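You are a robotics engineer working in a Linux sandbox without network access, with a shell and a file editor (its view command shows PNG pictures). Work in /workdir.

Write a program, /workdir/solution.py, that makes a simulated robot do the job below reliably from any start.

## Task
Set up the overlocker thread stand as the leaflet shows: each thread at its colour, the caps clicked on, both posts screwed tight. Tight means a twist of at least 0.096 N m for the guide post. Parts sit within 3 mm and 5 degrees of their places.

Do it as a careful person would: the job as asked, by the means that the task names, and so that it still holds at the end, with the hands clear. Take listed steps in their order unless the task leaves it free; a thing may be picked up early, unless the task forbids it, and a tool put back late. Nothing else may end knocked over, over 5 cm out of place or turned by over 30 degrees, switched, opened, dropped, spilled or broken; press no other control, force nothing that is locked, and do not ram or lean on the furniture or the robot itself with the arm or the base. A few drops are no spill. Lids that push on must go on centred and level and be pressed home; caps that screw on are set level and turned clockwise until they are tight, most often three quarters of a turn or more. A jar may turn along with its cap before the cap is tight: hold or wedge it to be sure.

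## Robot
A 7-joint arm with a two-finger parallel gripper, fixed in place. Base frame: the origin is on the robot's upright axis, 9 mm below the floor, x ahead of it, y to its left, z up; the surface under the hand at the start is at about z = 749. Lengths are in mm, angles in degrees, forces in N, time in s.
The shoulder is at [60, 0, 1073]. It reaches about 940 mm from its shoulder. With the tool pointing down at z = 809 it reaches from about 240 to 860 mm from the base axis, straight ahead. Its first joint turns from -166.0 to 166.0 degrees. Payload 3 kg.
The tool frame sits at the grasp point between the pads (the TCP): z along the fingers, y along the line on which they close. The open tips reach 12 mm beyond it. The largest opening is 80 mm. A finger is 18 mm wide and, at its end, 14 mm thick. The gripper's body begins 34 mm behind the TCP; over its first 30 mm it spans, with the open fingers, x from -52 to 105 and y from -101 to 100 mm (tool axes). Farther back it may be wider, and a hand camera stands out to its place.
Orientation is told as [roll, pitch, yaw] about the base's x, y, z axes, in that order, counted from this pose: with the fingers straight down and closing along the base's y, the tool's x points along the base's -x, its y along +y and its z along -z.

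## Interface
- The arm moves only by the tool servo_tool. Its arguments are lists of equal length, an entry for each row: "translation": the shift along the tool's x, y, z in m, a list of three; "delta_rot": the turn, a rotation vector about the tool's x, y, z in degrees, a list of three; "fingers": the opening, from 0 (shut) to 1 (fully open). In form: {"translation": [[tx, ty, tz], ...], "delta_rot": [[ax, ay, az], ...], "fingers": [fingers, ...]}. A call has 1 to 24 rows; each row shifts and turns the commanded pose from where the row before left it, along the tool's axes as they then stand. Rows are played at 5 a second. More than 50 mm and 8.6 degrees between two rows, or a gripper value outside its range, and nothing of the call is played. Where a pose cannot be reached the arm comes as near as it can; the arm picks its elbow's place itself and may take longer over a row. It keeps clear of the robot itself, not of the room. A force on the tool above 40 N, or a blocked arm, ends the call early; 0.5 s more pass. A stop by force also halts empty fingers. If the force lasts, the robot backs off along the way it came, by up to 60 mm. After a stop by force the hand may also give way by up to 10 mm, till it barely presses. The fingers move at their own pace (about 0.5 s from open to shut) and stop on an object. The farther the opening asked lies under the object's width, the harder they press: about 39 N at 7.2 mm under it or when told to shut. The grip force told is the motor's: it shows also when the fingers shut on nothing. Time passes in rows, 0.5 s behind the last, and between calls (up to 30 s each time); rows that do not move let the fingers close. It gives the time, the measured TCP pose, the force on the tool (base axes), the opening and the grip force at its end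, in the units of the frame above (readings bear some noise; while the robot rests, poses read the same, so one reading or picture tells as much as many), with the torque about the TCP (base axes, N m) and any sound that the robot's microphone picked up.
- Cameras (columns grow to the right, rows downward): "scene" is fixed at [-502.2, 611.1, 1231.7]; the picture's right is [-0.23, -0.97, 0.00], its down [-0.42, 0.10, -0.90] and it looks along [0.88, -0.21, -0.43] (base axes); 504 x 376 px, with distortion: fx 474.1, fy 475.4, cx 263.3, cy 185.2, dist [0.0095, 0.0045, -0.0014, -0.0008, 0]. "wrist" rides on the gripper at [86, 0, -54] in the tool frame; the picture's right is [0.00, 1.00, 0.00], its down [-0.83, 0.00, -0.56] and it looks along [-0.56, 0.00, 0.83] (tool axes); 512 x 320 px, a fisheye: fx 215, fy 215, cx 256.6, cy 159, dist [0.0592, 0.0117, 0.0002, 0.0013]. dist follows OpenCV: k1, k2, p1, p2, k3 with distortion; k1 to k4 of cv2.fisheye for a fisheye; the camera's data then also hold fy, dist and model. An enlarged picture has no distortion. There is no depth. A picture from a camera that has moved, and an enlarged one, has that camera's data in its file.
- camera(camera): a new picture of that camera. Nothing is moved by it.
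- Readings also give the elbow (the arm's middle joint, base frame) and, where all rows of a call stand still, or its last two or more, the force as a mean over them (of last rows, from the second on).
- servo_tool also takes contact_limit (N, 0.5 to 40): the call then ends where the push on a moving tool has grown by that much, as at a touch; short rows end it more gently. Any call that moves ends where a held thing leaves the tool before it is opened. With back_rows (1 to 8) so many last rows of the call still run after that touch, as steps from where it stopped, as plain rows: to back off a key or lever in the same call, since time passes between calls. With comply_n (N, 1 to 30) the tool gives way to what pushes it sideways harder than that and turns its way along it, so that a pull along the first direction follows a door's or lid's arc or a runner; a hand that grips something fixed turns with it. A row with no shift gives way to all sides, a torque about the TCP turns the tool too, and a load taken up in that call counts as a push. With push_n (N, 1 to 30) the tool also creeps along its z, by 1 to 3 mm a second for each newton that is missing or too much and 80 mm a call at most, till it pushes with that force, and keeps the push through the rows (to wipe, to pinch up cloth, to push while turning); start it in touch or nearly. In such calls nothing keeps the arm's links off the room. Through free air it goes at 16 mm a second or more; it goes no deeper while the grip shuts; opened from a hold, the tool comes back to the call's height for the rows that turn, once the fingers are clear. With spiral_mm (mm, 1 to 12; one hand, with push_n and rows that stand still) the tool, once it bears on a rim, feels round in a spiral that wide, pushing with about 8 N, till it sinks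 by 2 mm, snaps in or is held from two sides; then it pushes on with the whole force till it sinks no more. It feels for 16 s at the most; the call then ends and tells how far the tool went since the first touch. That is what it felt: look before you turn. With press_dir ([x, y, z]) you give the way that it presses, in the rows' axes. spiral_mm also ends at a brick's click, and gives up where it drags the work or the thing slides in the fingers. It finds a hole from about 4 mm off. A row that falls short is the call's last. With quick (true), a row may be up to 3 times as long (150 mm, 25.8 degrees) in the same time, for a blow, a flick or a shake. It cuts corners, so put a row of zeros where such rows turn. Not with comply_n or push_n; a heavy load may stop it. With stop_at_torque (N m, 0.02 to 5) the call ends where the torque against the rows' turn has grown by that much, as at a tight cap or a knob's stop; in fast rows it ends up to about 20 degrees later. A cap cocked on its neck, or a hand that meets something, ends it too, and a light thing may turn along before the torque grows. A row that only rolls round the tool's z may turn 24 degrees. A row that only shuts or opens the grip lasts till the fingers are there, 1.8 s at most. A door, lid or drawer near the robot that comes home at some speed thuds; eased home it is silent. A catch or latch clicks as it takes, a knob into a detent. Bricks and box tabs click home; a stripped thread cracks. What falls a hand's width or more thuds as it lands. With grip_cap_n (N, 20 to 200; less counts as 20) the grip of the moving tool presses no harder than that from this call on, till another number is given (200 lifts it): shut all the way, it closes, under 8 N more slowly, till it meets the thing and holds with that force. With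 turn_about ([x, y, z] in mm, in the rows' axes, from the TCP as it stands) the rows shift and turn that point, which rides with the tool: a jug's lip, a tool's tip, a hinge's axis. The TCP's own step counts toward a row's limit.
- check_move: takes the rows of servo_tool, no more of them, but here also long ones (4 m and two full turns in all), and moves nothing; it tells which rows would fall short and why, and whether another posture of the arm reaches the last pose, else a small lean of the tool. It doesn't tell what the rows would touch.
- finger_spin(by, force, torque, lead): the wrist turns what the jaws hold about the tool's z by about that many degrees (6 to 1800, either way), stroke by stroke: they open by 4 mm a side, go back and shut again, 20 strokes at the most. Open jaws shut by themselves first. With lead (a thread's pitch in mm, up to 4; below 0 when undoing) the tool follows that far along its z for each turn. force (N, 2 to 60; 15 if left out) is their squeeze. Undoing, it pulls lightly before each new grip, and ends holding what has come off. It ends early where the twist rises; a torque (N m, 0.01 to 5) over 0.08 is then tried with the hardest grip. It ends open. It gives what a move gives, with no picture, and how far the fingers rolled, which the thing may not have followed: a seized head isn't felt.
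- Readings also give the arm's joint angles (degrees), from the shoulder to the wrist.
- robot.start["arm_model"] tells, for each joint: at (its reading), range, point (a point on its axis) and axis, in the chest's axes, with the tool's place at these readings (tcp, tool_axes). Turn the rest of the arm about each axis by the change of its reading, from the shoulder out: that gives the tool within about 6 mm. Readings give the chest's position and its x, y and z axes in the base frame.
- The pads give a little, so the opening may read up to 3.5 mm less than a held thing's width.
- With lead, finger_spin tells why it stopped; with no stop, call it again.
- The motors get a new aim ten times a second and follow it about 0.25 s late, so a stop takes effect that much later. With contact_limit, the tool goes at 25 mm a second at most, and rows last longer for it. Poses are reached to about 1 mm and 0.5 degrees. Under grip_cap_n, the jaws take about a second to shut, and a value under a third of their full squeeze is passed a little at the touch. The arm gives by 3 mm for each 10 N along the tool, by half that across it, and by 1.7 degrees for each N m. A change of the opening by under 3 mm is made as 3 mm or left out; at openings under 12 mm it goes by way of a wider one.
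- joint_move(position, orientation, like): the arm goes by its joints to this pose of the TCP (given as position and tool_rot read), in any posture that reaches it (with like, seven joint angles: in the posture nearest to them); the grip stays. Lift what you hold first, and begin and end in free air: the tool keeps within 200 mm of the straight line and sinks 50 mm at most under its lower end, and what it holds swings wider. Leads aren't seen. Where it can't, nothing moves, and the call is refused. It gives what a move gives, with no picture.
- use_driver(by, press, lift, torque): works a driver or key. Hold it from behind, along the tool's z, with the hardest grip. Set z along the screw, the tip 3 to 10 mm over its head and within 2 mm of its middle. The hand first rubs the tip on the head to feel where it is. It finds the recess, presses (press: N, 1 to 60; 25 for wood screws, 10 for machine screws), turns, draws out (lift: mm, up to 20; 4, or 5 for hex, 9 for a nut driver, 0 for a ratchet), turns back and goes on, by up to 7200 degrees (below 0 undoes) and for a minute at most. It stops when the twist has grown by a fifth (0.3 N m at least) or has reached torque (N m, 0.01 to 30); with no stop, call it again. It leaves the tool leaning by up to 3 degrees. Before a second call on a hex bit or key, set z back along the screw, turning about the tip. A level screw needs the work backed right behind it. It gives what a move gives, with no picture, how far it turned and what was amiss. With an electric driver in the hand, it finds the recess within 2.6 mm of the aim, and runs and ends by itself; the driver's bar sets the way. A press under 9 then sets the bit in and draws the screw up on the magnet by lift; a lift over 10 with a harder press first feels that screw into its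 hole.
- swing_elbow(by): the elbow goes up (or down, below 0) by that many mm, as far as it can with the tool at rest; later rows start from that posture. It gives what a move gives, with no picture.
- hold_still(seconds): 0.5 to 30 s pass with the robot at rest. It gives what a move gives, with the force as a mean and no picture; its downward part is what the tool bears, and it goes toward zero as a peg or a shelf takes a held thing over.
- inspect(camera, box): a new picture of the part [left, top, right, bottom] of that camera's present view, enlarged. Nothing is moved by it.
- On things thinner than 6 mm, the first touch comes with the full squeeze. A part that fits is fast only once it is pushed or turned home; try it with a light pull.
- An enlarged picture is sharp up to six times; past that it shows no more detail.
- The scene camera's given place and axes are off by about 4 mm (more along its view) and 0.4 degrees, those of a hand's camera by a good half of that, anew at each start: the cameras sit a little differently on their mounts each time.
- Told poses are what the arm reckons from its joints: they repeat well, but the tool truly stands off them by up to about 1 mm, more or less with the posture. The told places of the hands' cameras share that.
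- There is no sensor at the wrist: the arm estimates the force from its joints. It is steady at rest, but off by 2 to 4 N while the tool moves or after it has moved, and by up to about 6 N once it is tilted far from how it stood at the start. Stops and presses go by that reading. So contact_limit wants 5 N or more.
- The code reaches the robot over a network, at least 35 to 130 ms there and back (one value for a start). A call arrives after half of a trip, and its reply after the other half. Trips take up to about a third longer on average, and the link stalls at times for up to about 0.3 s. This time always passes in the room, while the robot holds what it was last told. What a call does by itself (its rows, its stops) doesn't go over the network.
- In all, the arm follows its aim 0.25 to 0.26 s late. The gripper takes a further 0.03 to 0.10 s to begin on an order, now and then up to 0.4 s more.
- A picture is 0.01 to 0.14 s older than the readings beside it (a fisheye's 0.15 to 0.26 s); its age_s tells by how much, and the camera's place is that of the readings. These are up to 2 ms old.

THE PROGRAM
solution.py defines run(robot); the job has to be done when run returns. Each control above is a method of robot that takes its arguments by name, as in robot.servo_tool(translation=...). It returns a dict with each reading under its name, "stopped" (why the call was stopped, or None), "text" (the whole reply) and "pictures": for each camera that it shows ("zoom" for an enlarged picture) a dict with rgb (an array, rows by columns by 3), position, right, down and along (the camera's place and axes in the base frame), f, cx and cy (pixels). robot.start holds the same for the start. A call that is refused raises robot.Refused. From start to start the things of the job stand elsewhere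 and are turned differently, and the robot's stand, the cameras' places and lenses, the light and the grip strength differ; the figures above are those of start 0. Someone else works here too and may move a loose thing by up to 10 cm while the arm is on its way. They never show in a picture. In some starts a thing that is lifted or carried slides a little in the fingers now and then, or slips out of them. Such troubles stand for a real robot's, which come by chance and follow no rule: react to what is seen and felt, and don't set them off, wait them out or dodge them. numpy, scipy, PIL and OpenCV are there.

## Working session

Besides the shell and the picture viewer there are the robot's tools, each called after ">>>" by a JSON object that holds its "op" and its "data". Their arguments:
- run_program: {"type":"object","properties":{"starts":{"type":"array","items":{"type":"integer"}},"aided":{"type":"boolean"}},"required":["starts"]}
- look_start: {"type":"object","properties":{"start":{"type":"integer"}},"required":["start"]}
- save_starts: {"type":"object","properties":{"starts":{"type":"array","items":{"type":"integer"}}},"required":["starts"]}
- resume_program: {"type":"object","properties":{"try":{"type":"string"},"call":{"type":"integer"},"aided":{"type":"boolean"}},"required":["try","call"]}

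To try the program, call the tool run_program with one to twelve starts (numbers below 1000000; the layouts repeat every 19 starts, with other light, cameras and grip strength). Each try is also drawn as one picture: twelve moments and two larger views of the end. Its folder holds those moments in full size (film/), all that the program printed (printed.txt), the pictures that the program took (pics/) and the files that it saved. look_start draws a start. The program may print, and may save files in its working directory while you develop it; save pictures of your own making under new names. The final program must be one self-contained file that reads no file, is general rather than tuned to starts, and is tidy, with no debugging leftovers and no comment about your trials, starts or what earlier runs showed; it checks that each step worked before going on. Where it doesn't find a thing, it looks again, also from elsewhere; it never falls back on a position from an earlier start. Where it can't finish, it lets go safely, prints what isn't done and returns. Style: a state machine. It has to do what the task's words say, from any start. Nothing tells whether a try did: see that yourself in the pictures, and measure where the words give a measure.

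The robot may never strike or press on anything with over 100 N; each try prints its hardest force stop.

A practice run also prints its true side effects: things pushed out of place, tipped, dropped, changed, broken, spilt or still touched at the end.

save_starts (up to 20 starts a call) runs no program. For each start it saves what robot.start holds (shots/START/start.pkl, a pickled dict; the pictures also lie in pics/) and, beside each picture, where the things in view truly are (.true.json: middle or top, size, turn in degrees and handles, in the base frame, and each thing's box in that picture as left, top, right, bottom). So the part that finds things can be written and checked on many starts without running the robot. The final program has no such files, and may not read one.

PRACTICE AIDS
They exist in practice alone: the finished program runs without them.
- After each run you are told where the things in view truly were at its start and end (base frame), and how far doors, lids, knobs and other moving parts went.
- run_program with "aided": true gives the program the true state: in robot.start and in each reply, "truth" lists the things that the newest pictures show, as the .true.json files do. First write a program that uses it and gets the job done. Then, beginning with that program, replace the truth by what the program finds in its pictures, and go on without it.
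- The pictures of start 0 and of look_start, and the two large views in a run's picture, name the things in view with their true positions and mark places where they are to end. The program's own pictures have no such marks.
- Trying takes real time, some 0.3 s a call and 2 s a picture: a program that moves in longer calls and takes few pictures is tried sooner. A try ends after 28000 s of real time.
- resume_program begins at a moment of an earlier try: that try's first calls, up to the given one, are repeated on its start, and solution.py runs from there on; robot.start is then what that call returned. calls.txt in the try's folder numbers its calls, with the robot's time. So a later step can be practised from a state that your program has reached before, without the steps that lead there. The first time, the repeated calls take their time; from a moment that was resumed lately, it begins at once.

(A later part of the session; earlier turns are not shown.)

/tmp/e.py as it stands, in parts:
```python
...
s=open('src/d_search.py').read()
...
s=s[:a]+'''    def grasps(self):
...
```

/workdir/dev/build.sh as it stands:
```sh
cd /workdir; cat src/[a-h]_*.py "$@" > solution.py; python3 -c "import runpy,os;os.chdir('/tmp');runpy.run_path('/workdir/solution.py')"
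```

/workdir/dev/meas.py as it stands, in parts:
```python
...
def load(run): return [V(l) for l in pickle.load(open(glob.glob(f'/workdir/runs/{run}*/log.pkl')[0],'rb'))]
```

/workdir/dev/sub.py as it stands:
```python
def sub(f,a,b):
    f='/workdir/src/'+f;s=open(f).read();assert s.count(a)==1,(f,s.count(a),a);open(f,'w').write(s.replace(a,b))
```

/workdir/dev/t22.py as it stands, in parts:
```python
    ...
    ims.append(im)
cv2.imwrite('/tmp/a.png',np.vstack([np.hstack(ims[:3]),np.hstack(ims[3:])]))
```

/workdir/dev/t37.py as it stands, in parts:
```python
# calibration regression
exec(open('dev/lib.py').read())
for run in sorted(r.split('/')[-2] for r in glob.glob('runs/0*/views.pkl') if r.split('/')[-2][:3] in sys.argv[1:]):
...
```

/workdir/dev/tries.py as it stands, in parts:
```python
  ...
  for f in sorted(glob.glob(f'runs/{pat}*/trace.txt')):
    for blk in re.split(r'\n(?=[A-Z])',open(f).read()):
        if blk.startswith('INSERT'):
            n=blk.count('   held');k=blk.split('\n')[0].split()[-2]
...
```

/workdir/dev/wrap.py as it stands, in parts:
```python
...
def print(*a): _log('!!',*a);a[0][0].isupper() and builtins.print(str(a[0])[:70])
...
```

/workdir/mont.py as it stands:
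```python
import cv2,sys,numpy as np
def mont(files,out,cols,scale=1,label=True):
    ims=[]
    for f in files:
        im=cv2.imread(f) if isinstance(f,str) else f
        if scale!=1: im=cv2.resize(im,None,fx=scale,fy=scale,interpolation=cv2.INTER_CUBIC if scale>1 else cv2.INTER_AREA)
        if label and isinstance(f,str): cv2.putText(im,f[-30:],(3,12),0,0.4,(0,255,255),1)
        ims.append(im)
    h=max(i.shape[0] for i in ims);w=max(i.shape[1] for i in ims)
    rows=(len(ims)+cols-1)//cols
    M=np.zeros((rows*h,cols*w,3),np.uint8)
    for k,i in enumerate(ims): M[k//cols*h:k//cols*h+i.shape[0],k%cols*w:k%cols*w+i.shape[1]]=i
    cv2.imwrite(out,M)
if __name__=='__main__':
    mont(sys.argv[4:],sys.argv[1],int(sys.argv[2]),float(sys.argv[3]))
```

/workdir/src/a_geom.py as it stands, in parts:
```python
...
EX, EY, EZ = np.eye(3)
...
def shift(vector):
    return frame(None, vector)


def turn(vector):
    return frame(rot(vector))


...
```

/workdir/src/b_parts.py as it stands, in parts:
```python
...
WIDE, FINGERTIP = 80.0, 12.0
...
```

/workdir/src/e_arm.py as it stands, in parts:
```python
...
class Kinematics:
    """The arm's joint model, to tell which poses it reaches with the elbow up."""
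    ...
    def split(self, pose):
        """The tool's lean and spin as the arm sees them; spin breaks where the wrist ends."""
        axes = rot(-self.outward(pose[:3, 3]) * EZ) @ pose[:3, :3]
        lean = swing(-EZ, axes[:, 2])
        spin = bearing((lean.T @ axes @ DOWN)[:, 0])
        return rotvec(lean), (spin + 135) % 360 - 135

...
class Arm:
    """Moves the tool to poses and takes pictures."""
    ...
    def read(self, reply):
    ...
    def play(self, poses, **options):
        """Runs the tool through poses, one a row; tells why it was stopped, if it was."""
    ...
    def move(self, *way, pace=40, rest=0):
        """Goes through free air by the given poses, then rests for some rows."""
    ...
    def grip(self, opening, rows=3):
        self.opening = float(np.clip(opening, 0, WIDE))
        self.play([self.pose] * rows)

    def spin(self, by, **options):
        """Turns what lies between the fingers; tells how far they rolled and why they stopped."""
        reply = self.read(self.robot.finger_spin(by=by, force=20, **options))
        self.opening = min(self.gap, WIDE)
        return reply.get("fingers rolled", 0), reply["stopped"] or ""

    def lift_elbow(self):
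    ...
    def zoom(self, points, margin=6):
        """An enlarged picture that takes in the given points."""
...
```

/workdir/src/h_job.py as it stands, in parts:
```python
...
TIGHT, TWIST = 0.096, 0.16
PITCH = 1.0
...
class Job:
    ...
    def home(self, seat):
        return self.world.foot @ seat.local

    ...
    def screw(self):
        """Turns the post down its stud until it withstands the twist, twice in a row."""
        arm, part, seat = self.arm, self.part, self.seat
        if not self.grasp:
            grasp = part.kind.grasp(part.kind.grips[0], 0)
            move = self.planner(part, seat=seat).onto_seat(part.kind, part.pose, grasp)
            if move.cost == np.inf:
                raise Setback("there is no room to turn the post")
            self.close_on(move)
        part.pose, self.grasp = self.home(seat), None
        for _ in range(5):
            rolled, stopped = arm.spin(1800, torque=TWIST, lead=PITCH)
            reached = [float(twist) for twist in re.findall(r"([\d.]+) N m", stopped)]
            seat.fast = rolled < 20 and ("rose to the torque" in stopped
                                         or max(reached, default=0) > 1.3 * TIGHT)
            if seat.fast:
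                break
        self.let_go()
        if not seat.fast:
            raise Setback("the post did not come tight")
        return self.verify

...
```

```bash
cd /workdir && cat > dev/x_spin.py <<'EOF'

def run(robot):
    print(robot.start["text"])
    r=robot.finger_spin(by=1800,force=20,torque=TWIST,lead=PITCH)
    print(r["text"])
    robot.camera(camera="scene");robot.camera(camera="wrist")
EOF
sh dev/build.sh dev/x_spin.py; python3 -c "
import pickle;s=pickle.load(open('runs/029_start118/start.pkl','rb'));print(s['arm_model']['range'])"; grep -h -c "spin" runs/029*/trace.txt runs/026*/trace.txt runs/030*/trace.txt | tr '\n' ' '; sed -n 1,175p src/f_room.py
```

```text
[[-164.0, 164.0], [-99.0, 99.0], [-164.0, 164.0], [6.0, 174.0], [-164.0, 164.0], [-33.0, 179.0], [-209.0, 119.0]]
6 6 6 6 6 6 6 6 6 6 0 6 6 6 0 6 6 6 6 6 

# ---------------------------------------------------------------- the room


def find_leaflet(cloud, table):
    """The leaflet's pose from the largest steep plane in a point cloud, or None."""
    points = cloud[cloud[:, 2] > table + 20]
    if len(points) < 100:
        return None
    a, b, c = points[np.random.default_rng(0).integers(len(points), size=(3, 1500))]
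    normals = unit(np.cross(b - a, c - a))
    near = np.abs(points @ normals.T - (normals * a).sum(1)) < 4
    points = points[near[:, (near.sum(0) * (np.abs(np.abs(normals[:, 2]) - 0.5) < 0.1)).argmax()]]
    points = points[norm(points - np.median(points, 0), axis=1) < 290]
    if len(points) < 100:
        return None
    middle = points.mean(0)
    normal = np.linalg.svd(points - middle, full_matrices=False)[2][2]
    normal *= np.sign(normal[2])
    across = unit(np.cross(EZ, normal))
    up = np.cross(normal, across)
    middle += across * np.percentile((points - middle) @ across, (1, 99)).mean()
    return frame(np.array([across, up, normal]).T, middle + up * (table - middle[2]) / up[2])


def find_clutter(cloud, table, things):
    """Points of things on the table other than the given (shape, pose) pairs, thickened."""
    points = cloud[(cloud[:, 2] > table + 25) & (cloud[:, 2] < table + 300)]
    known = cKDTree(np.vstack([apply(pose, shape.skin) for shape, pose in things])[:, :2])
    points = points[known.query(points[:, :2])[0] > 30]
    if len(points):
        points = points[cKDTree(points).query(points, 5)[0][:, -1] < 25]
    return (points[:, None] + grid(8, 4)).reshape(-1, 3)


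def find_spots(views, table, things, cell=4.0):
    """Bare places of the table, those under lying threads too, and the free radius about each."""
    places = grid(1100, cell) + (table + 2) * EZ
    side = int(np.sqrt(len(places)))
    seen, plain = np.zeros((2, len(places)))
    for view in views:
        slope = GRAIN * np.hypot(*(norm(g, axis=2) for g in view.gradients(2.0)))
        for shape, pose in things:
            skin = apply(pose, shape.skin)
            if shape is THREAD and abs(pose[2, 2]) < 0.5 and view.shows(skin).any():
                wider = (skin[::5, None] + grid(6, 6)).reshape(-1, 3)
                cv2.fillConvexPoly(slope, cv2.convexHull(np.int32(view.project(wider))), 0)
        shown = view.shows(places)
        seen += shown
        plain += shown & view.pick(cv2.dilate(slope, np.ones((5, 5))) < 9, view.project(places))
        view.cache.clear()
    bare = ((plain > 0.6 * seen) & (seen > 1)).reshape(side, side).astype(np.uint8)
    room = cell * cv2.distanceTransform(bare, cv2.DIST_L2, 5)
    patches = cv2.connectedComponents((room > 14).astype(np.uint8))[1]
    corners = np.vstack([apply(pose, shape.skin if shape is LEAFLET else shape.middle)
                         for shape, pose in things])[:, 1::-1] / cell
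    hull = cv2.convexHull(np.int32(corners + side // 2))
    among = cv2.fillConvexPoly(np.zeros_like(bare), hull, 1)
    free = (np.isin(patches, patches[among > 0]) & (room > 25)
            & (cell * cv2.distanceTransform(1 - among, cv2.DIST_L2, 5) < 280))
    free[np.arange(side) % 4 > 0] = free[:, np.arange(side) % 4 > 0] = False
    return places[free.ravel()] - 2 * EZ, room[free]


class Zone:
    """The convex patch of ground over which the hand may go; beyond it there may be walls."""

    WAYS = heading(np.arange(0, 360, 5))

    def __init__(self, *groups):
        """Each group is some points and a margin around them."""
        self.bounds = np.vstack([points @ self.WAYS.T + margin for points, margin in groups]).max(0)

    def holds(self, points):
        return (points @ self.WAYS.T < self.bounds).all((-1, -2))


class Relief:
    """A height map of things, to tell whether something can come down among them."""

    CELL = 1.0

    def __init__(self, points):
        self.corner = points[:, :2].min(0) - 40
        cells = self.cells(points)
        self.maps = {0: np.zeros(cells.max(0) + int(40 / self.CELL), np.float32)}
        np.maximum.at(self.maps[0], tuple(cells.T), points[:, 2])

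    def cells(self, points):
        return np.rint((points[..., :2] - self.corner) / self.CELL).astype(int)

    def depth(self, points, margin):
        """How far sets of points (..., n, 3) must rise to keep a margin from everything."""
        if margin not in self.maps:
            size = 2 * int(round(margin / self.CELL)) + 1
            disc = cv2.getStructuringElement(cv2.MORPH_ELLIPSE, (size, size))
            self.maps[margin] = cv2.dilate(self.maps[0], disc) + margin
        heights = self.maps[margin]
        x, y = np.moveaxis(np.clip(self.cells(points), 0, np.array(heights.shape) - 1), -1, 0)
        return (heights[x, y] - points[..., 2]).max(-1)


BODY_SKIN = box_skin(HAND_BODY, 9)
BALL = np.vstack([np.cos(dip) * heading(np.arange(0, 360, 15)) - np.sin(dip) * EZ
                  for dip in np.radians((0, 25, 45, 60, 75))])
STEEPEST = 62.0         # the most that the tool may lean
STROKE = 22.0           # about how far a stroke of the fingertips rolls or drags a part
Move = collections.namedtuple("Move", "cost tool grasp goal")
NO_MOVE = Move(np.inf, None, None, None)


def cheapest(moves):
    return min(moves, key=lambda move: move.cost, default=NO_MOVE)


def spread_out(poses, points):
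    poses = np.array(poses)
    return points @ poses[:, :3, :3].transpose(0, 2, 1) + poses[:, None, :3, 3]


class Planner:
    """Rates tool poses by their clearance, lean and distance from the arm's limits."""

    def __init__(self, model, world, obstacles):
        self.model, self.world, self.table, self.zone = model, world, world.table, world.zone
        self.relief = Relief(obstacles)

    def links(self, tools):
        """Points on the wrist and forearm for each tool pose, and the room left in the joints."""
        _, places, axes, left = self.model.solve(tools)
        elbow, wrist, hinge = places[:, 3], places[:, 5], axes[:, 5]
        centres = [wrist, places[:, 6], wrist + 70 * hinge, wrist - 70 * hinge,
                   *(wrist + t * (elbow - wrist) for t in (0.2, 0.4, 0.6))]
        return np.hstack([centre[:, None] + 58 * BALL for centre in centres]), left

    def crowding(self, points, margins):
        cost = np.zeros(len(points))
        for margin, price in zip(margins[::-1], (4, 10, 25, np.inf)):
            cost[self.relief.depth(points, margin) > 0] = price
        return cost

    def costs(self, tools, gap, floor):
        """The cost of each tool pose with the fingers gap apart and above a floor."""
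        tools = np.array(tools)
        lean = np.degrees(np.arccos(np.clip(-tools[:, 2, 2], -1, 1)))
        roll = np.degrees(np.arcsin(np.clip(np.abs(tools[:, 2, 1]), 0, 1)))
        cost = 0.25 * lean + lean ** 2 / 150 + 0.4 * roll
        cost[(lean >= STEEPEST) | (roll >= 30)] = np.inf
        for skin, lowest, margins in ((box_skin(finger_boxes(gap), 4), floor, (1, 3, 6, 10)),
                                      (BODY_SKIN, self.table + 15, (4, 8, 14, 22))):
            left = np.isfinite(cost)
            points = spread_out(tools[left], skin)
            cost[left] += np.where(points[..., 2].min(1) < lowest, np.inf,
                                   self.crowding(points, margins))
        left = np.isfinite(cost)
        if left.any():
            points, room = self.links(np.vstack([tools[left], shift(110 * EZ) @ tools[left]]))
            points, room = points[:left.sum()], room.reshape(2, -1).min(0)
            fits = ((room > 3) & (points[..., 2].min(1) > self.table + 25)
                    & self.zone.holds(points[:, ::3])
                    & self.zone.holds(spread_out(tools[left], box_skin(HAND_BODY, 300))))
            cost[left] += np.where(fits, 0.7 * np.maximum(25 - room, 0), np.inf)
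            cost[left] += self.crowding(points, (8, 10, 14, 22))
        for pose in self.world.shunned:
            cost += 30 * ((norm((tools - pose)[:, :2, 3], axis=1) < 25)
                          & (np.abs(tools[:, :3, 1] @ pose[:3, 1]) > 0.8)
                          & (tools[:, :3, 2] @ pose[:3, 2] > 0.85))
        return cost

    def best_turn(self, kind, pose, grasp, slack, floor):
        """The cheapest way to hold a part at a pose with a grasp, over its equal turns."""
        if len(kind.turns) > 1:
            pose = pose @ turn(bearing(pose[2, :2]) * EZ)
        goals = [pose @ turn(a * EZ) for a in kind.turns]
```

>>> {"op": "resume_program", "data": {"try": "032_start209", "call": 725}}

```text
start 209: the program ran to its end; ended at 1373 s after 3 calls; force stops 0; side effects: cones post0 is still touched; picture: runs/036_start209/film.png
truly, at the start (base frame, mm): thread stand foot middle [347.0, 439.0, 806.0], turned 59.0 degrees; grey centring cone middle [591.0, 183.0, 765.0], turned -163.0 degrees; overlocker cone middle [148.0, 758.0, 795.0], turned -178.0 degrees; grey centring cone middle [604.0, 339.0, 762.0], turned -129.0 degrees; overlocker cone middle [230.0, 703.0, 795.0], turned 110.0 degrees; grey centring cone middle [694.0, 81.0, 765.0], turned -68.0 degrees; overlocker cone middle [272.0, 623.0, 795.0], turned -41.0 degrees; grey centring cone middle [536.0, 305.0, 759.0], turned 41.0 degrees; overlocker cone middle [136.0, 611.0, 795.0], turned 135.0 degrees; thread guide bar middle [565.0, 107.0, 761.0], turned -43.0 degrees; white spindle cap middle [25.0, 614.0, 757.0], turned 125.0 degrees; white spindle cap middle [72.0, 540.0, 757.0], turned 34.0 degrees; white spindle cap middle [110.0, 499.0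, 757.0], turned -176.0 degrees; white spindle cap middle [215.0, 546.0, 757.0], turned -12.0 degrees; guide post middle [658.0, 277.0, 843.0], turned -43.0 degrees; guide post middle [731.0, 208.0, 843.0], turned -43.0 degrees
truly, at the end (base frame, mm): thread stand foot middle [347.0, 439.0, 806.0], turned 59.0 degrees; overlocker cone middle [300.0, 350.0, 807.0], turned 121.0 degrees; overlocker cone middle [333.0, 408.0, 807.0], turned 41.0 degrees; overlocker cone middle [369.0, 465.0, 807.0], turned 42.0 degrees; overlocker cone middle [401.0, 523.0, 807.0], turned -154.0 degrees; thread guide bar middle [565.0, 107.0, 761.0], turned -43.0 degrees; white spindle cap middle [402.0, 522.0, 865.0], turned -176.0 degrees; white spindle cap middle [334.0, 408.0, 865.0], turned 118.0 degrees; white spindle cap middle [368.0, 465.0, 865.0], turned -83.0 degrees; white spindle cap middle [300.0, 352.0, 865.0], turned -99.0 degrees; guide post middle [341.0, 519.0, 857.0], turned -22.0 degrees; guide post middle [273.0, 406.0, 855.0], turned -39.0 degrees; parts board middle [166.0, 613.0, 750.0], turned -41.0 degrees; leaflet middle [585.0, 660.0, 874.0], turned -43.0 degrees
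time: 1357.8
position: [340.8, 518.7, 923.4]
tool_rot: [-0.2, 0.6, -99.1]
force: [-1.1, -2.3, 0.3]
moment: [0.17, -0.25, -0.11]
finger_gap: 17.9
grip_force: 19.9
joint angles: [130.6, 67.4, -85.2, 112.9, 71.2, 77.1, 119.9]
elbow: [-69.2, 276.8, 1187.9]
chest position: [-0.0, -0.0, 1073.1]
chest axes: [[1.0, 0.0, 0.0], [0.0, 1.0, 0.0], [0.0, 0.0, 1.0]]
stops so far: 1, the hardest at 40 N
fingers rolled: 0.0
strokes: 3
stopped: the arm has no room for the strokes
time: 1372.8
position: [340.8, 518.7, 923.4]
tool_rot: [-0.1, 0.6, -99.2]
force: [-1.0, -2.2, 0.2]
moment: [0.16, -0.22, -0.11]
finger_gap: 17.9
grip_force: 20.6
joint angles: [130.7, 67.7, -85.4, 112.9, 71.4, 77.3, 119.9]
elbow: [-70.0, 277.0, 1187.0]
chest position: [-0.0, -0.0, 1073.1]
chest axes: [[1.0, 0.0, 0.0], [0.0, 1.0, 0.0], [0.0, 0.0, 1.0]]
stops so far: 1, the hardest at 40 N
fingers rolled: 0.0
strokes: 3
stopped: the arm has no room for the strokes
```

```bash
cd /workdir && sed -n 171,235p src/f_room.py; grep -c "met something" runs/029*/trace.txt runs/026*/trace.txt runs/030*/trace.txt | sed 's/.*://' | tr '\n' ' '; grep -h -B3 "met something" runs/029*/trace.txt runs/026*/trace.txt runs/030*/trace.txt | grep probe; cat > /tmp/t.py <<'EOF'
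exec(open('dev/lib.py').read())
import glob,pickle
o=[]
for f in sorted(glob.glob('runs/02[69]*/states.pkl')+glob.glob('runs/030*/states.pkl')):
    m=Kinematics(pickle.load(open(f.replace('states','start'),'rb')))
    F=open(f,'rb');S=[]
    try:
        while 1:S.append(pickle.load(F))
    except EOFError:pass
    for a,b in zip(S,S[1:]):
        if a[0]=='screw': o.append((round(m.split(a[1]['tool'])[1]),round(m.split(b[1]['tool'])[1])))
print(sorted(o))
ims=[cv2.resize(cv2.imread(f'runs/032_start209/pics/{k}_zoom.png'),(400,400)) for k in (501,505,508,517,521,525)]
cv2.imwrite('/tmp/a.png',np.vstack([np.hstack(ims[:3]),np.hstack(ims[3:])]))
EOF
python3 /tmp/t.py
```

```text
    def best_turn(self, kind, pose, grasp, slack, floor):
        """The cheapest way to hold a part at a pose with a grasp, over its equal turns."""
        if len(kind.turns) > 1:
            pose = pose @ turn(bearing(pose[2, :2]) * EZ)
        goals = [pose @ turn(a * EZ) for a in kind.turns]
        tools = np.array(goals) @ inv(grasp.held)
        costs = self.costs(tools, grasp.width + slack, floor) + grasp.cost
        return Move(costs.min(), tools[costs.argmin()], grasp, goals[costs.argmin()])

    def picks(self, kind, pose, pitch=180):
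        """The possible ways to take a part with grasps of up to some pitch."""
        floor = max(kind.shape.lowest(pose) - (8 if kind.shape is BAR else 0), self.table) + 1.5
        tilt = angle(pose[:3, 2], EZ)
        moves = [self.best_turn(kind, pose, grasp, 8, floor)
                 for grasp in kind.grasps()
                 if abs(abs(grasp.pitch) - tilt) < STEEPEST and abs(grasp.pitch) <= pitch]
        return [move for move in moves if move.cost < np.inf]

    def onto_seat(self, kind, seat, grasp):
        """The best way to hold a part with a grasp where it is let go over its seat."""
        return self.best_turn(kind, shift(kind.drop * EZ) @ seat, grasp, 6, self.table + PLATE)

    def onto_table(self, part, grasp, tip, rest):
        """The best way to put a part down at one of its landings, so that it is easy to take."""
        kind, (places, room) = part.kind, self.world.spots
        skin = apply(resting(kind.shape, np.zeros(3), tip, 0), kind.shape.skin)
        radius = norm(skin[:, :2], axis=1).max()
        disc = grid(1, 0.05)
        disc = disc[norm(disc, axis=1) <= 1]
        price = np.abs(norm((places - self.model.shoulder)[:, :2], axis=1) - 620) / 12
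        price += norm((places - part.pose[:3, 3])[:, :2], axis=1) / 15
        price += np.where(room < 0.7 * radius, np.inf, 0.5 * np.maximum(radius + 35 - room, 0))
        apart_from_work = cKDTree(self.world.busy(part)[:, :2]).query(places[:, :2])[0]
        price += 0.4 * np.maximum(skin[:, 2].max() - apart_from_work, 0)
        for reach, height, cost in ((radius + 12, 8, np.inf), (radius + 50, 45, 20), (200, 110, 8)):
            price[self.relief.depth(places[:, None] + reach * disc + height * EZ, 8) > 0] += cost
        moves = []
        for tried in range(30):
            if not np.isfinite(price).any() or len(moves) > (5 if tried < 6 else 0):
                break
            place, extra = places[price.argmin()], price.min()
            price[norm(places - place, axis=1) < 45] = np.inf
            for side in (180, 150, 210, 120, 240, 90, 270) if tip or len(kind.turns) == 1 else (0,):
                goal = resting(kind.shape, place, tip, self.model.outward(place) + side)
                move = self.best_turn(kind, goal, grasp, 10, self.table + 0.3)
                if move.cost < np.inf:
                    after = resting(kind.shape, place, rest, bearing(goal[:3, 1]) - 90)
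                    onward = cheapest(self.picks(kind, after, 0.75 * rest)).cost
                    if onward < np.inf:
                        moves.append(move._replace(cost=move.cost + extra + onward))
        return cheapest(moves)

    def best_sweep(self, ends, extra):
        """The cheapest way of the shut fingers from tool to goal, out of pairs of poses."""
        costs = self.costs(np.vstack(ends), 0, self.table).reshape(-1, 2).mean(1) + extra
        tool, goal = ends[costs.argmin()]
        return Move(costs.min(), tool, None, goal)

    def stroke(self, kind, pose, way):
        """The best way to roll or drag a part along under the fingertips."""
        skin, lying = apply(pose, kind.shape.skin), abs(pose[2, 2]) < 0.5
        rolls = lying and abs(way @ pose[:3, 2]) < 0.5
        for lead, share in itertools.product((1, 0) if rolls else (0,),
                                             (1, 0.5, 1.5) if lying else (1,)):
            top = apply(pose, share * kind.shape.middle)
1 4 0 0 1 1 0 0 1 0 0 0 0 1 3 0 0 1 0 0    probe True left [-0.2  0.3  1.1] F [-0.3 -1.   0. ]
   probe True left [-0.1  0.7  6.8] F [ 0.5 -2.1  4. ]
   probe True left [-0.3 -0.1  6.7] F [ 0.3  0.  -0.3]
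   probe True left [-0.2 -0.2  7. ] F [ 0.2 -3.6  4.2]
   probe True left [ 0.4 -0.7  7.1] F [ 0.3  0.3 -0.8]
   probe True left [-0.1  0.5  1.5] F [ 1.7 -1.   2.2]
   probe True left [ 0.2 -0.4  1.8] F [ 3.1  0.7 -0.4]
   probe True left [ 0.6 -0.   9. ] F [1.5 0.8 2.8]
   probe True left [0.2 0.2 2.8] F [-0.8  0.   1.5]
   probe True left [ 0.6 -0.1  7.7] F [ 0.4 -0.4  1.8]
   probe True left [ 0.4 -0.4  8. ] F [-3.3 -1.4  0.9]
   probe True left [ 0.4 -0.1  6.4] F [-2.2  0.1  0.1]
   probe True left [ 0.5 -0.2  9.3] F [-0.7 -0.2  2.6]
[(-86, -31), (-83, -32), (-81, -28), (-80, -24), (-69, -12), (-68, -26), (-51, 2), (-49, 7), (-48, 9), (-40, 5), (-40, 5), (-38, 24), (-36, 23), (-32, 28), (-31, 15), (-18, 37), (7, 62), (15, 62), (21, 74), (47, -73), (60, 56), (70, 69), (103, -25), (117, -12), (133, 8), (133, 9), (147, 16), (163, 32), (170, 48), (173, 55), (176, 52), (176, 58), (178, 37), (178, 87), (182, 61), (184, 64)][ WARN:0@0.604] global loadsave.cpp:275 findDecoder imread_('runs/032_start209/pics/501_zoom.png'): can't open/read file: check file path/integrity
Traceback (most recent call last):
  File "/tmp/t.py", line 13, in <module>
    ims=[cv2.resize(cv2.imread(f'runs/032_start209/pics/{k}_zoom.png'),(400,400)) for k in (501,505,508,517,521,525)]
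         ~~~~~~~~~~^^^^^^^^^^^^^^^^^^^^^^^^^^^^^^^^^^^^^^^^^^^^^^^^^^^^^^^^^^^^^^
cv2.error: OpenCV(4.12.0) /io/opencv/modules/imgproc/src/resize.cpp:4208: error: (-215:Assertion failed) !ssize.empty() in function 'resize'
```

View /tmp/a.png

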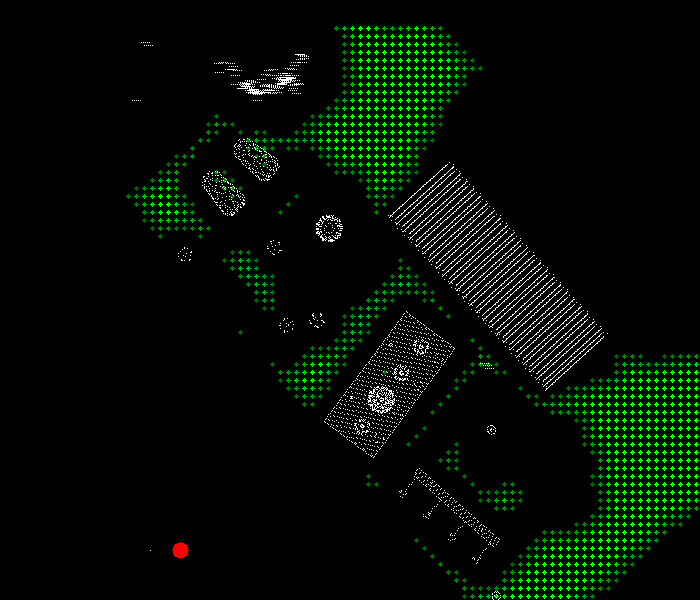

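```bash
cd /workdir && cat > /tmp/t.py <<'EOF'
exec(open('dev/lib.py').read())
import glob,pickle,re
o=[]
for f in sorted(glob.glob('runs/02[69]*/states.pkl')+glob.glob('runs/030*/states.pkl')):
    m=Kinematics(pickle.load(open(f.replace('states','start'),'rb')))
    F=open(f,'rb');S=[]
    try:
        while 1:S.append(pickle.load(F))
    except EOFError:pass
    B=[b for b in re.split(r'\n(?=[A-Z])',open(f.replace('states.pkl','trace.txt')).read()) if b.startswith('SCREW')]
    for a,b in zip(S,S[1:]):
        if a[0]=='screw': o.append((-round(m.split(a[1]['tool'])[1]),-round(m.split(b[1]['tool'])[1]),re.findall(r'spin \((\d+)',B.pop(0))))
for x in sorted(o):print(x[0],x[1],*x[2],end=' | ')
print()
L=[int(l.split()[0]) for l in open('runs/032_start209/calls.txt') if 'inspect' in l]
P=sorted(glob.glob('runs/032_start209/pics/*zoom.png'),key=lambda s:int(s.split('/')[-1].split('_')[0]));print(len(L),len(P))
ims=[cv2.resize(cv2.imread(P[L.index(k)]),(400,400)) for k in (500,504,508,516,520,525)]
cv2.imwrite('/tmp/a.png',np.vstack([np.hstack(ims[:3]),np.hstack(ims[3:])]))
EOF
python3 /tmp/t.py; grep -A5 "^SCREW" runs/029_start118/trace.txt
```

```text
-184 -64 1180 235 2 | -182 -61 1210 209 2 | -178 -87 1030 390 2 | -178 -37 1180 254 2 | -176 -58 1170 260 2 | -176 -52 1170 235 2 | -173 -55 1170 261 2 | -170 -48 1170 251 2 | -163 -32 1170 250 2 | -147 -16 1140 286 2 | -133 -9 1130 286 2 | -133 -8 1140 276 2 | -117 12 1150 261 2 | -103 25 1110 312 2 | -70 -69 1070 364 2 | -60 -56 1070 354 2 | -47 73 1080 312 2 | -21 -74 1200 235 2 | -15 -62 1040 389 2 | -7 -62 1000 414 2 | 18 -37 1160 261 2 | 31 -15 1010 415 2 | 32 -28 1150 276 2 | 36 -23 1140 286 2 | 38 -24 1150 276 2 | 40 -5 1140 276 2 | 40 -5 1140 302 2 | 48 -9 1130 286 2 | 49 -7 1130 291 2 | 51 -2 1120 296 2 | 68 26 1110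 312 1 | 69 12 1110 312 2 | 80 24 1120 312 2 | 81 28 1100 312 2 | 83 32 1130 302 2 | 86 31 1120 311 2 | 
271 271
SCREW c649 t1024 r1025 guide post 12 
   spin (1140.0, '') [323.7 418.6 912.1] [ 0.7 -1.5  0.3]
   spin (276.0, 'the twist at the wrist rose to the torque asked for') [323.7 418.7 911.1] [ 0.3 -0.8  0.3]
   spin (2.0, 'the twist at the wrist rose to the torque asked for') [323.8 418.9 911.3] [ 1.4 -1.1  0.6]
VERIFY c653 t1138 r1206 guide post 12 
   foot s0.87 [-0.1 -0.1 -0.3] 0.02
--
SCREW c685 t1188 r1251 guide post 13 
   spin (1170.0, '') [450.2 456.3 913.5] [ 1.7 -1.3 -0.3]
   spin (250.0, 'the twist at the wrist rose to the torque asked for') [450.  456.9 912.9] [ 1.2 -1.2  0.1]
   spin (2.0, 'the twist at the wrist rose to the torque asked for') [450.2 456.9 913. ] [ 0.7 -2.2  0.5]
VERIFY c689 t1294 r1434 guide post 13 
   foot s0.91 [-1.  -0.3 -0.3] 0.03
```

View /tmp/a.png

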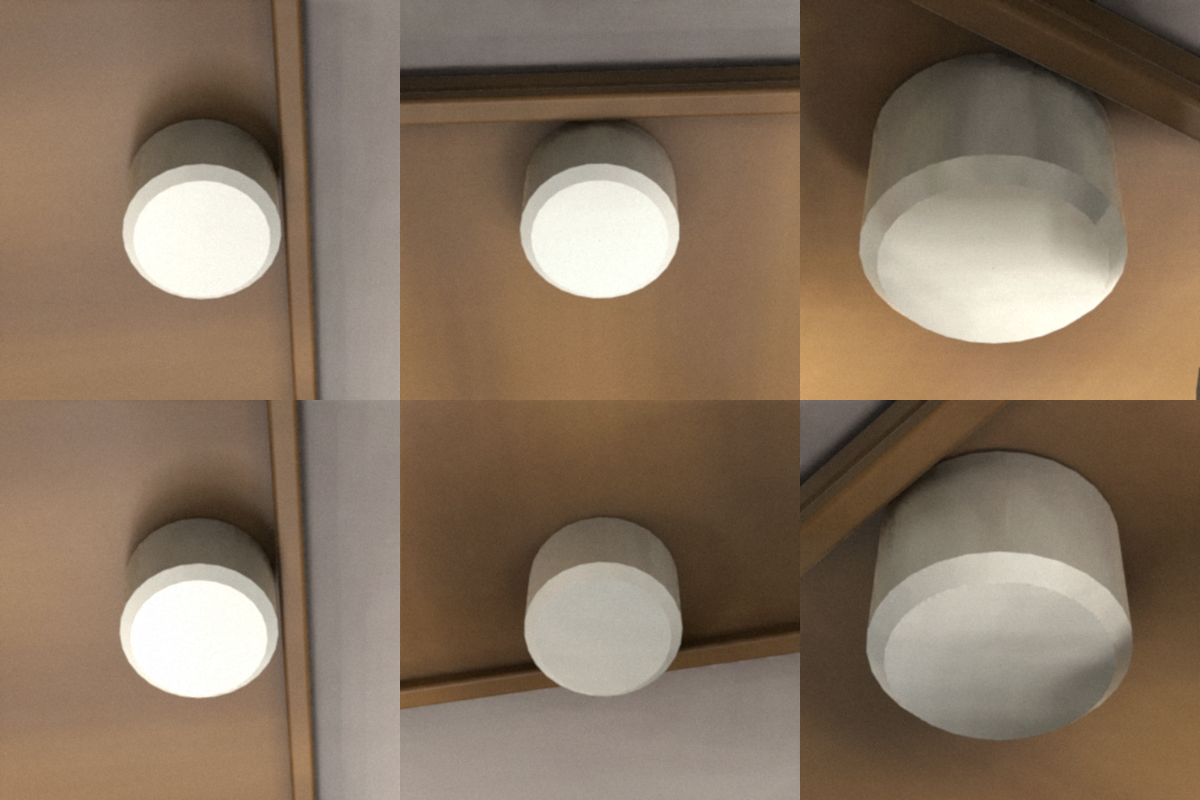

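```bash
cd /workdir && cat > /tmp/ed.py <<'EOF'
exec(open('dev/sub.py').read())
sub('e_arm.py', '''    def spin(self, by, **options):
        """Turns what lies between the fingers; tells how far they rolled and why they stopped."""
        reply = self.read(self.robot.finger_spin(by=by, force=20, **options))
        self.opening = min(self.gap, WIDE)
        return reply.get("fingers rolled", 0), reply["stopped"] or ""
''', '''    def spin(self, opening, **options):
        """Turns a thing by one stroke, short of the wrist's limit, then opens and winds back.

        Tells how far the fingers rolled and why they stopped.
        """
        by = float(np.clip(self.model.split(self.pose)[1] + 60, 20, 200))
        reply = self.read(self.robot.finger_spin(by=by, force=20, **options))
        self.grip(opening)
        back = 140 - self.model.split(self.pose)[1]
        self.play([self.pose @ turn(-a * EZ) for a in np.linspace(0, back, 16)])
        return reply.get("fingers rolled", 0), reply["stopped"] or ""
''')
sub('h_job.py', '''        part.pose, self.grasp = self.home(seat), None
        for _ in range(5):
            rolled, stopped = arm.spin(1800, torque=TWIST, lead=PITCH)
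''', '''        part.pose, self.grasp, opening = self.home(seat), None, arm.gap + 11
        for _ in range(16):
            rolled, stopped = arm.spin(opening, torque=TWIST, lead=PITCH)
''')
EOF
python3 /tmp/ed.py; cat > dev/x_spin.py <<'EOF'

def run(robot):
    import pickle
    class R:
        start=pickle.load(open('/workdir/runs/029_start118/start.pkl','rb'))
        def __getattr__(s,n): return getattr(robot,n)
    arm=Arm(R());arm.read(robot.start);arm.opening=0;op=arm.gap+11
    rd=arm.read
    def read(r):
        if "fingers rolled" in r or r["stopped"]: print(r["time"],r["position"],r["tool_rot"][:2],r["finger_gap"],r["joint angles"][2::4],r.get("fingers rolled"),r.get("strokes"),r["stopped"])
        return rd(r)
    arm.read=read
    for _ in range(16):
        rolled, stopped = arm.spin(op, torque=TWIST, lead=PITCH)
        if rolled<20 and stopped:break
    arm.move(shift(60*EZ)@arm.pose)
EOF
sh dev/build.sh dev/x_spin.py; python3 - <<'EOF'
import glob,re,collections
o=collections.defaultdict(list)
for f in sorted(glob.glob('runs/02[3-9]*/trace.txt')):
    for blk in re.split(r'\n(?=[A-Z])',open(f).read()):
        h=blk.split('\n')[0]
        for m in re.finditer(r'held s[\d.]+ moved ([\d.]+) (\[.*?\])',blk):
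            if float(m[1])>1.8 and ' cap' in h: print(m[1],m[2],end='; ')
EOF
```

```text
7.3 [-0.8 -0.1  6.3]; 2.4 [12.3 -0.  11.7]; 6.1 [17.7 -0.   9. ]; 8.5 [10.5 -0.  13.3]; 2.5 [ 1.7 -0.2  7.5]; 5.9 [14.4 -0.1 11.9]; 5.6 [10.5  0.2 14.5]; 1.9 [10.   0.  14.4]; 6.1 [0.5 0.  4.7]; 2.5 [12.5  0.  11.9]; 3.1 [10.5  0.1 12.7]; 3.3 [13.4  0.2 11.2]; 3.2 [2.8 0.1 9. ]; 2.6 [ 8.6  0.3 12.6]; 
```

>>> {"op": "resume_program", "data": {"try": "032_start209", "call": 723}}

```text
start 209: the program ran to its end; ended at 1407 s after 28 calls; force stops 0; side effects: none; picture: runs/037_start209/film.png
truly, at the start (base frame, mm): thread stand foot middle [347.0, 439.0, 806.0], turned 59.0 degrees; grey centring cone middle [591.0, 183.0, 765.0], turned -163.0 degrees; overlocker cone middle [148.0, 758.0, 795.0], turned -178.0 degrees; grey centring cone middle [604.0, 339.0, 762.0], turned -129.0 degrees; overlocker cone middle [230.0, 703.0, 795.0], turned 110.0 degrees; grey centring cone middle [694.0, 81.0, 765.0], turned -68.0 degrees; overlocker cone middle [272.0, 623.0, 795.0], turned -41.0 degrees; grey centring cone middle [536.0, 305.0, 759.0], turned 41.0 degrees; overlocker cone middle [136.0, 611.0, 795.0], turned 135.0 degrees; thread guide bar middle [565.0, 107.0, 761.0], turned -43.0 degrees; white spindle cap middle [25.0, 614.0, 757.0], turned 125.0 degrees; white spindle cap middle [72.0, 540.0, 757.0], turned 34.0 degrees; white spindle cap middle [110.0, 499.0, 757.0], turned -176.0 degrees; white spindle cap middle [215.0, 546.0, 757.0], turned -12.0 degrees; guide post middle [658.0, 277.0, 843.0], turned -43.0 degrees; guide post middle [731.0, 208.0, 843.0], turned -43.0 degrees
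truly, at the end (base frame, mm): thread stand foot middle [347.0, 439.0, 806.0], turned 59.0 degrees; overlocker cone middle [300.0, 350.0, 807.0], turned 121.0 degrees; overlocker cone middle [333.0, 408.0, 807.0], turned 41.0 degrees; overlocker cone middle [369.0, 465.0, 807.0], turned 42.0 degrees; overlocker cone middle [401.0, 523.0, 807.0], turned -154.0 degrees; thread guide bar middle [565.0, 107.0, 761.0], turned -43.0 degrees; white spindle cap middle [402.0, 522.0, 865.0], turned -176.0 degrees; white spindle cap middle [334.0, 408.0, 865.0], turned 118.0 degrees; white spindle cap middle [368.0, 465.0, 865.0], turned -83.0 degrees; white spindle cap middle [300.0, 352.0, 865.0], turned -99.0 degrees; guide post middle [341.0, 519.0, 855.0], turned 108.0 degrees; guide post middle [273.0, 406.0, 855.0], turned -39.0 degrees; parts board middle [166.0, 613.0, 750.0], turned -41.0 degrees; leaflet middle [585.0, 660.0, 874.0], turned -43.0 degrees
1287.9 [341.3, 519.7, 925.9] [0.0, 0.1] 29.0 [-2.5, 28.2] 200.0 2 None
1301.2 [340.3, 519.6, 925.4] [-0.2, 0.0] 28.8 [6.6, 62.2] 200.0 2 None
1314.6 [341.3, 519.7, 924.3] [0.0, 0.1] 28.8 [11.8, 63.3] 200.0 2 None
1328.2 [340.8, 519.6, 924.0] [0.0, 0.1] 28.9 [13.1, 64.1] 200.0 2 None
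1341.5 [340.8, 519.6, 923.2] [0.0, -0.1] 29.0 [15.3, 64.5] 200.0 2 None
1354.8 [341.0, 519.5, 923.2] [0.0, 0.0] 29.0 [15.5, 64.9] 200.0 2 None
1368.1 [340.7, 519.5, 922.7] [-0.1, 0.1] 29.0 [15.8, 64.6] 200.0 2 None
1384.9 [340.8, 519.3, 923.1] [0.2, 0.1] 28.9 [46.1, -116.8] 32.0 2 the twist at the wrist rose to the torque asked for
1400.5 [340.8, 519.5, 923.3] [0.0, 0.1] 29.0 [46.4, -117.7] 2.0 2 the twist at the wrist rose to the torque asked for
```

```bash
cd /workdir && sh dev/build.sh && python3 -c "import solution" && cp solution.py dev/clean_038.py && tail -5 solution.py
```

```text
        print("Not done: " + ", ".join(undone) if undone else "The thread stand is set up.")


def run(robot):
    Job(robot).run()
```

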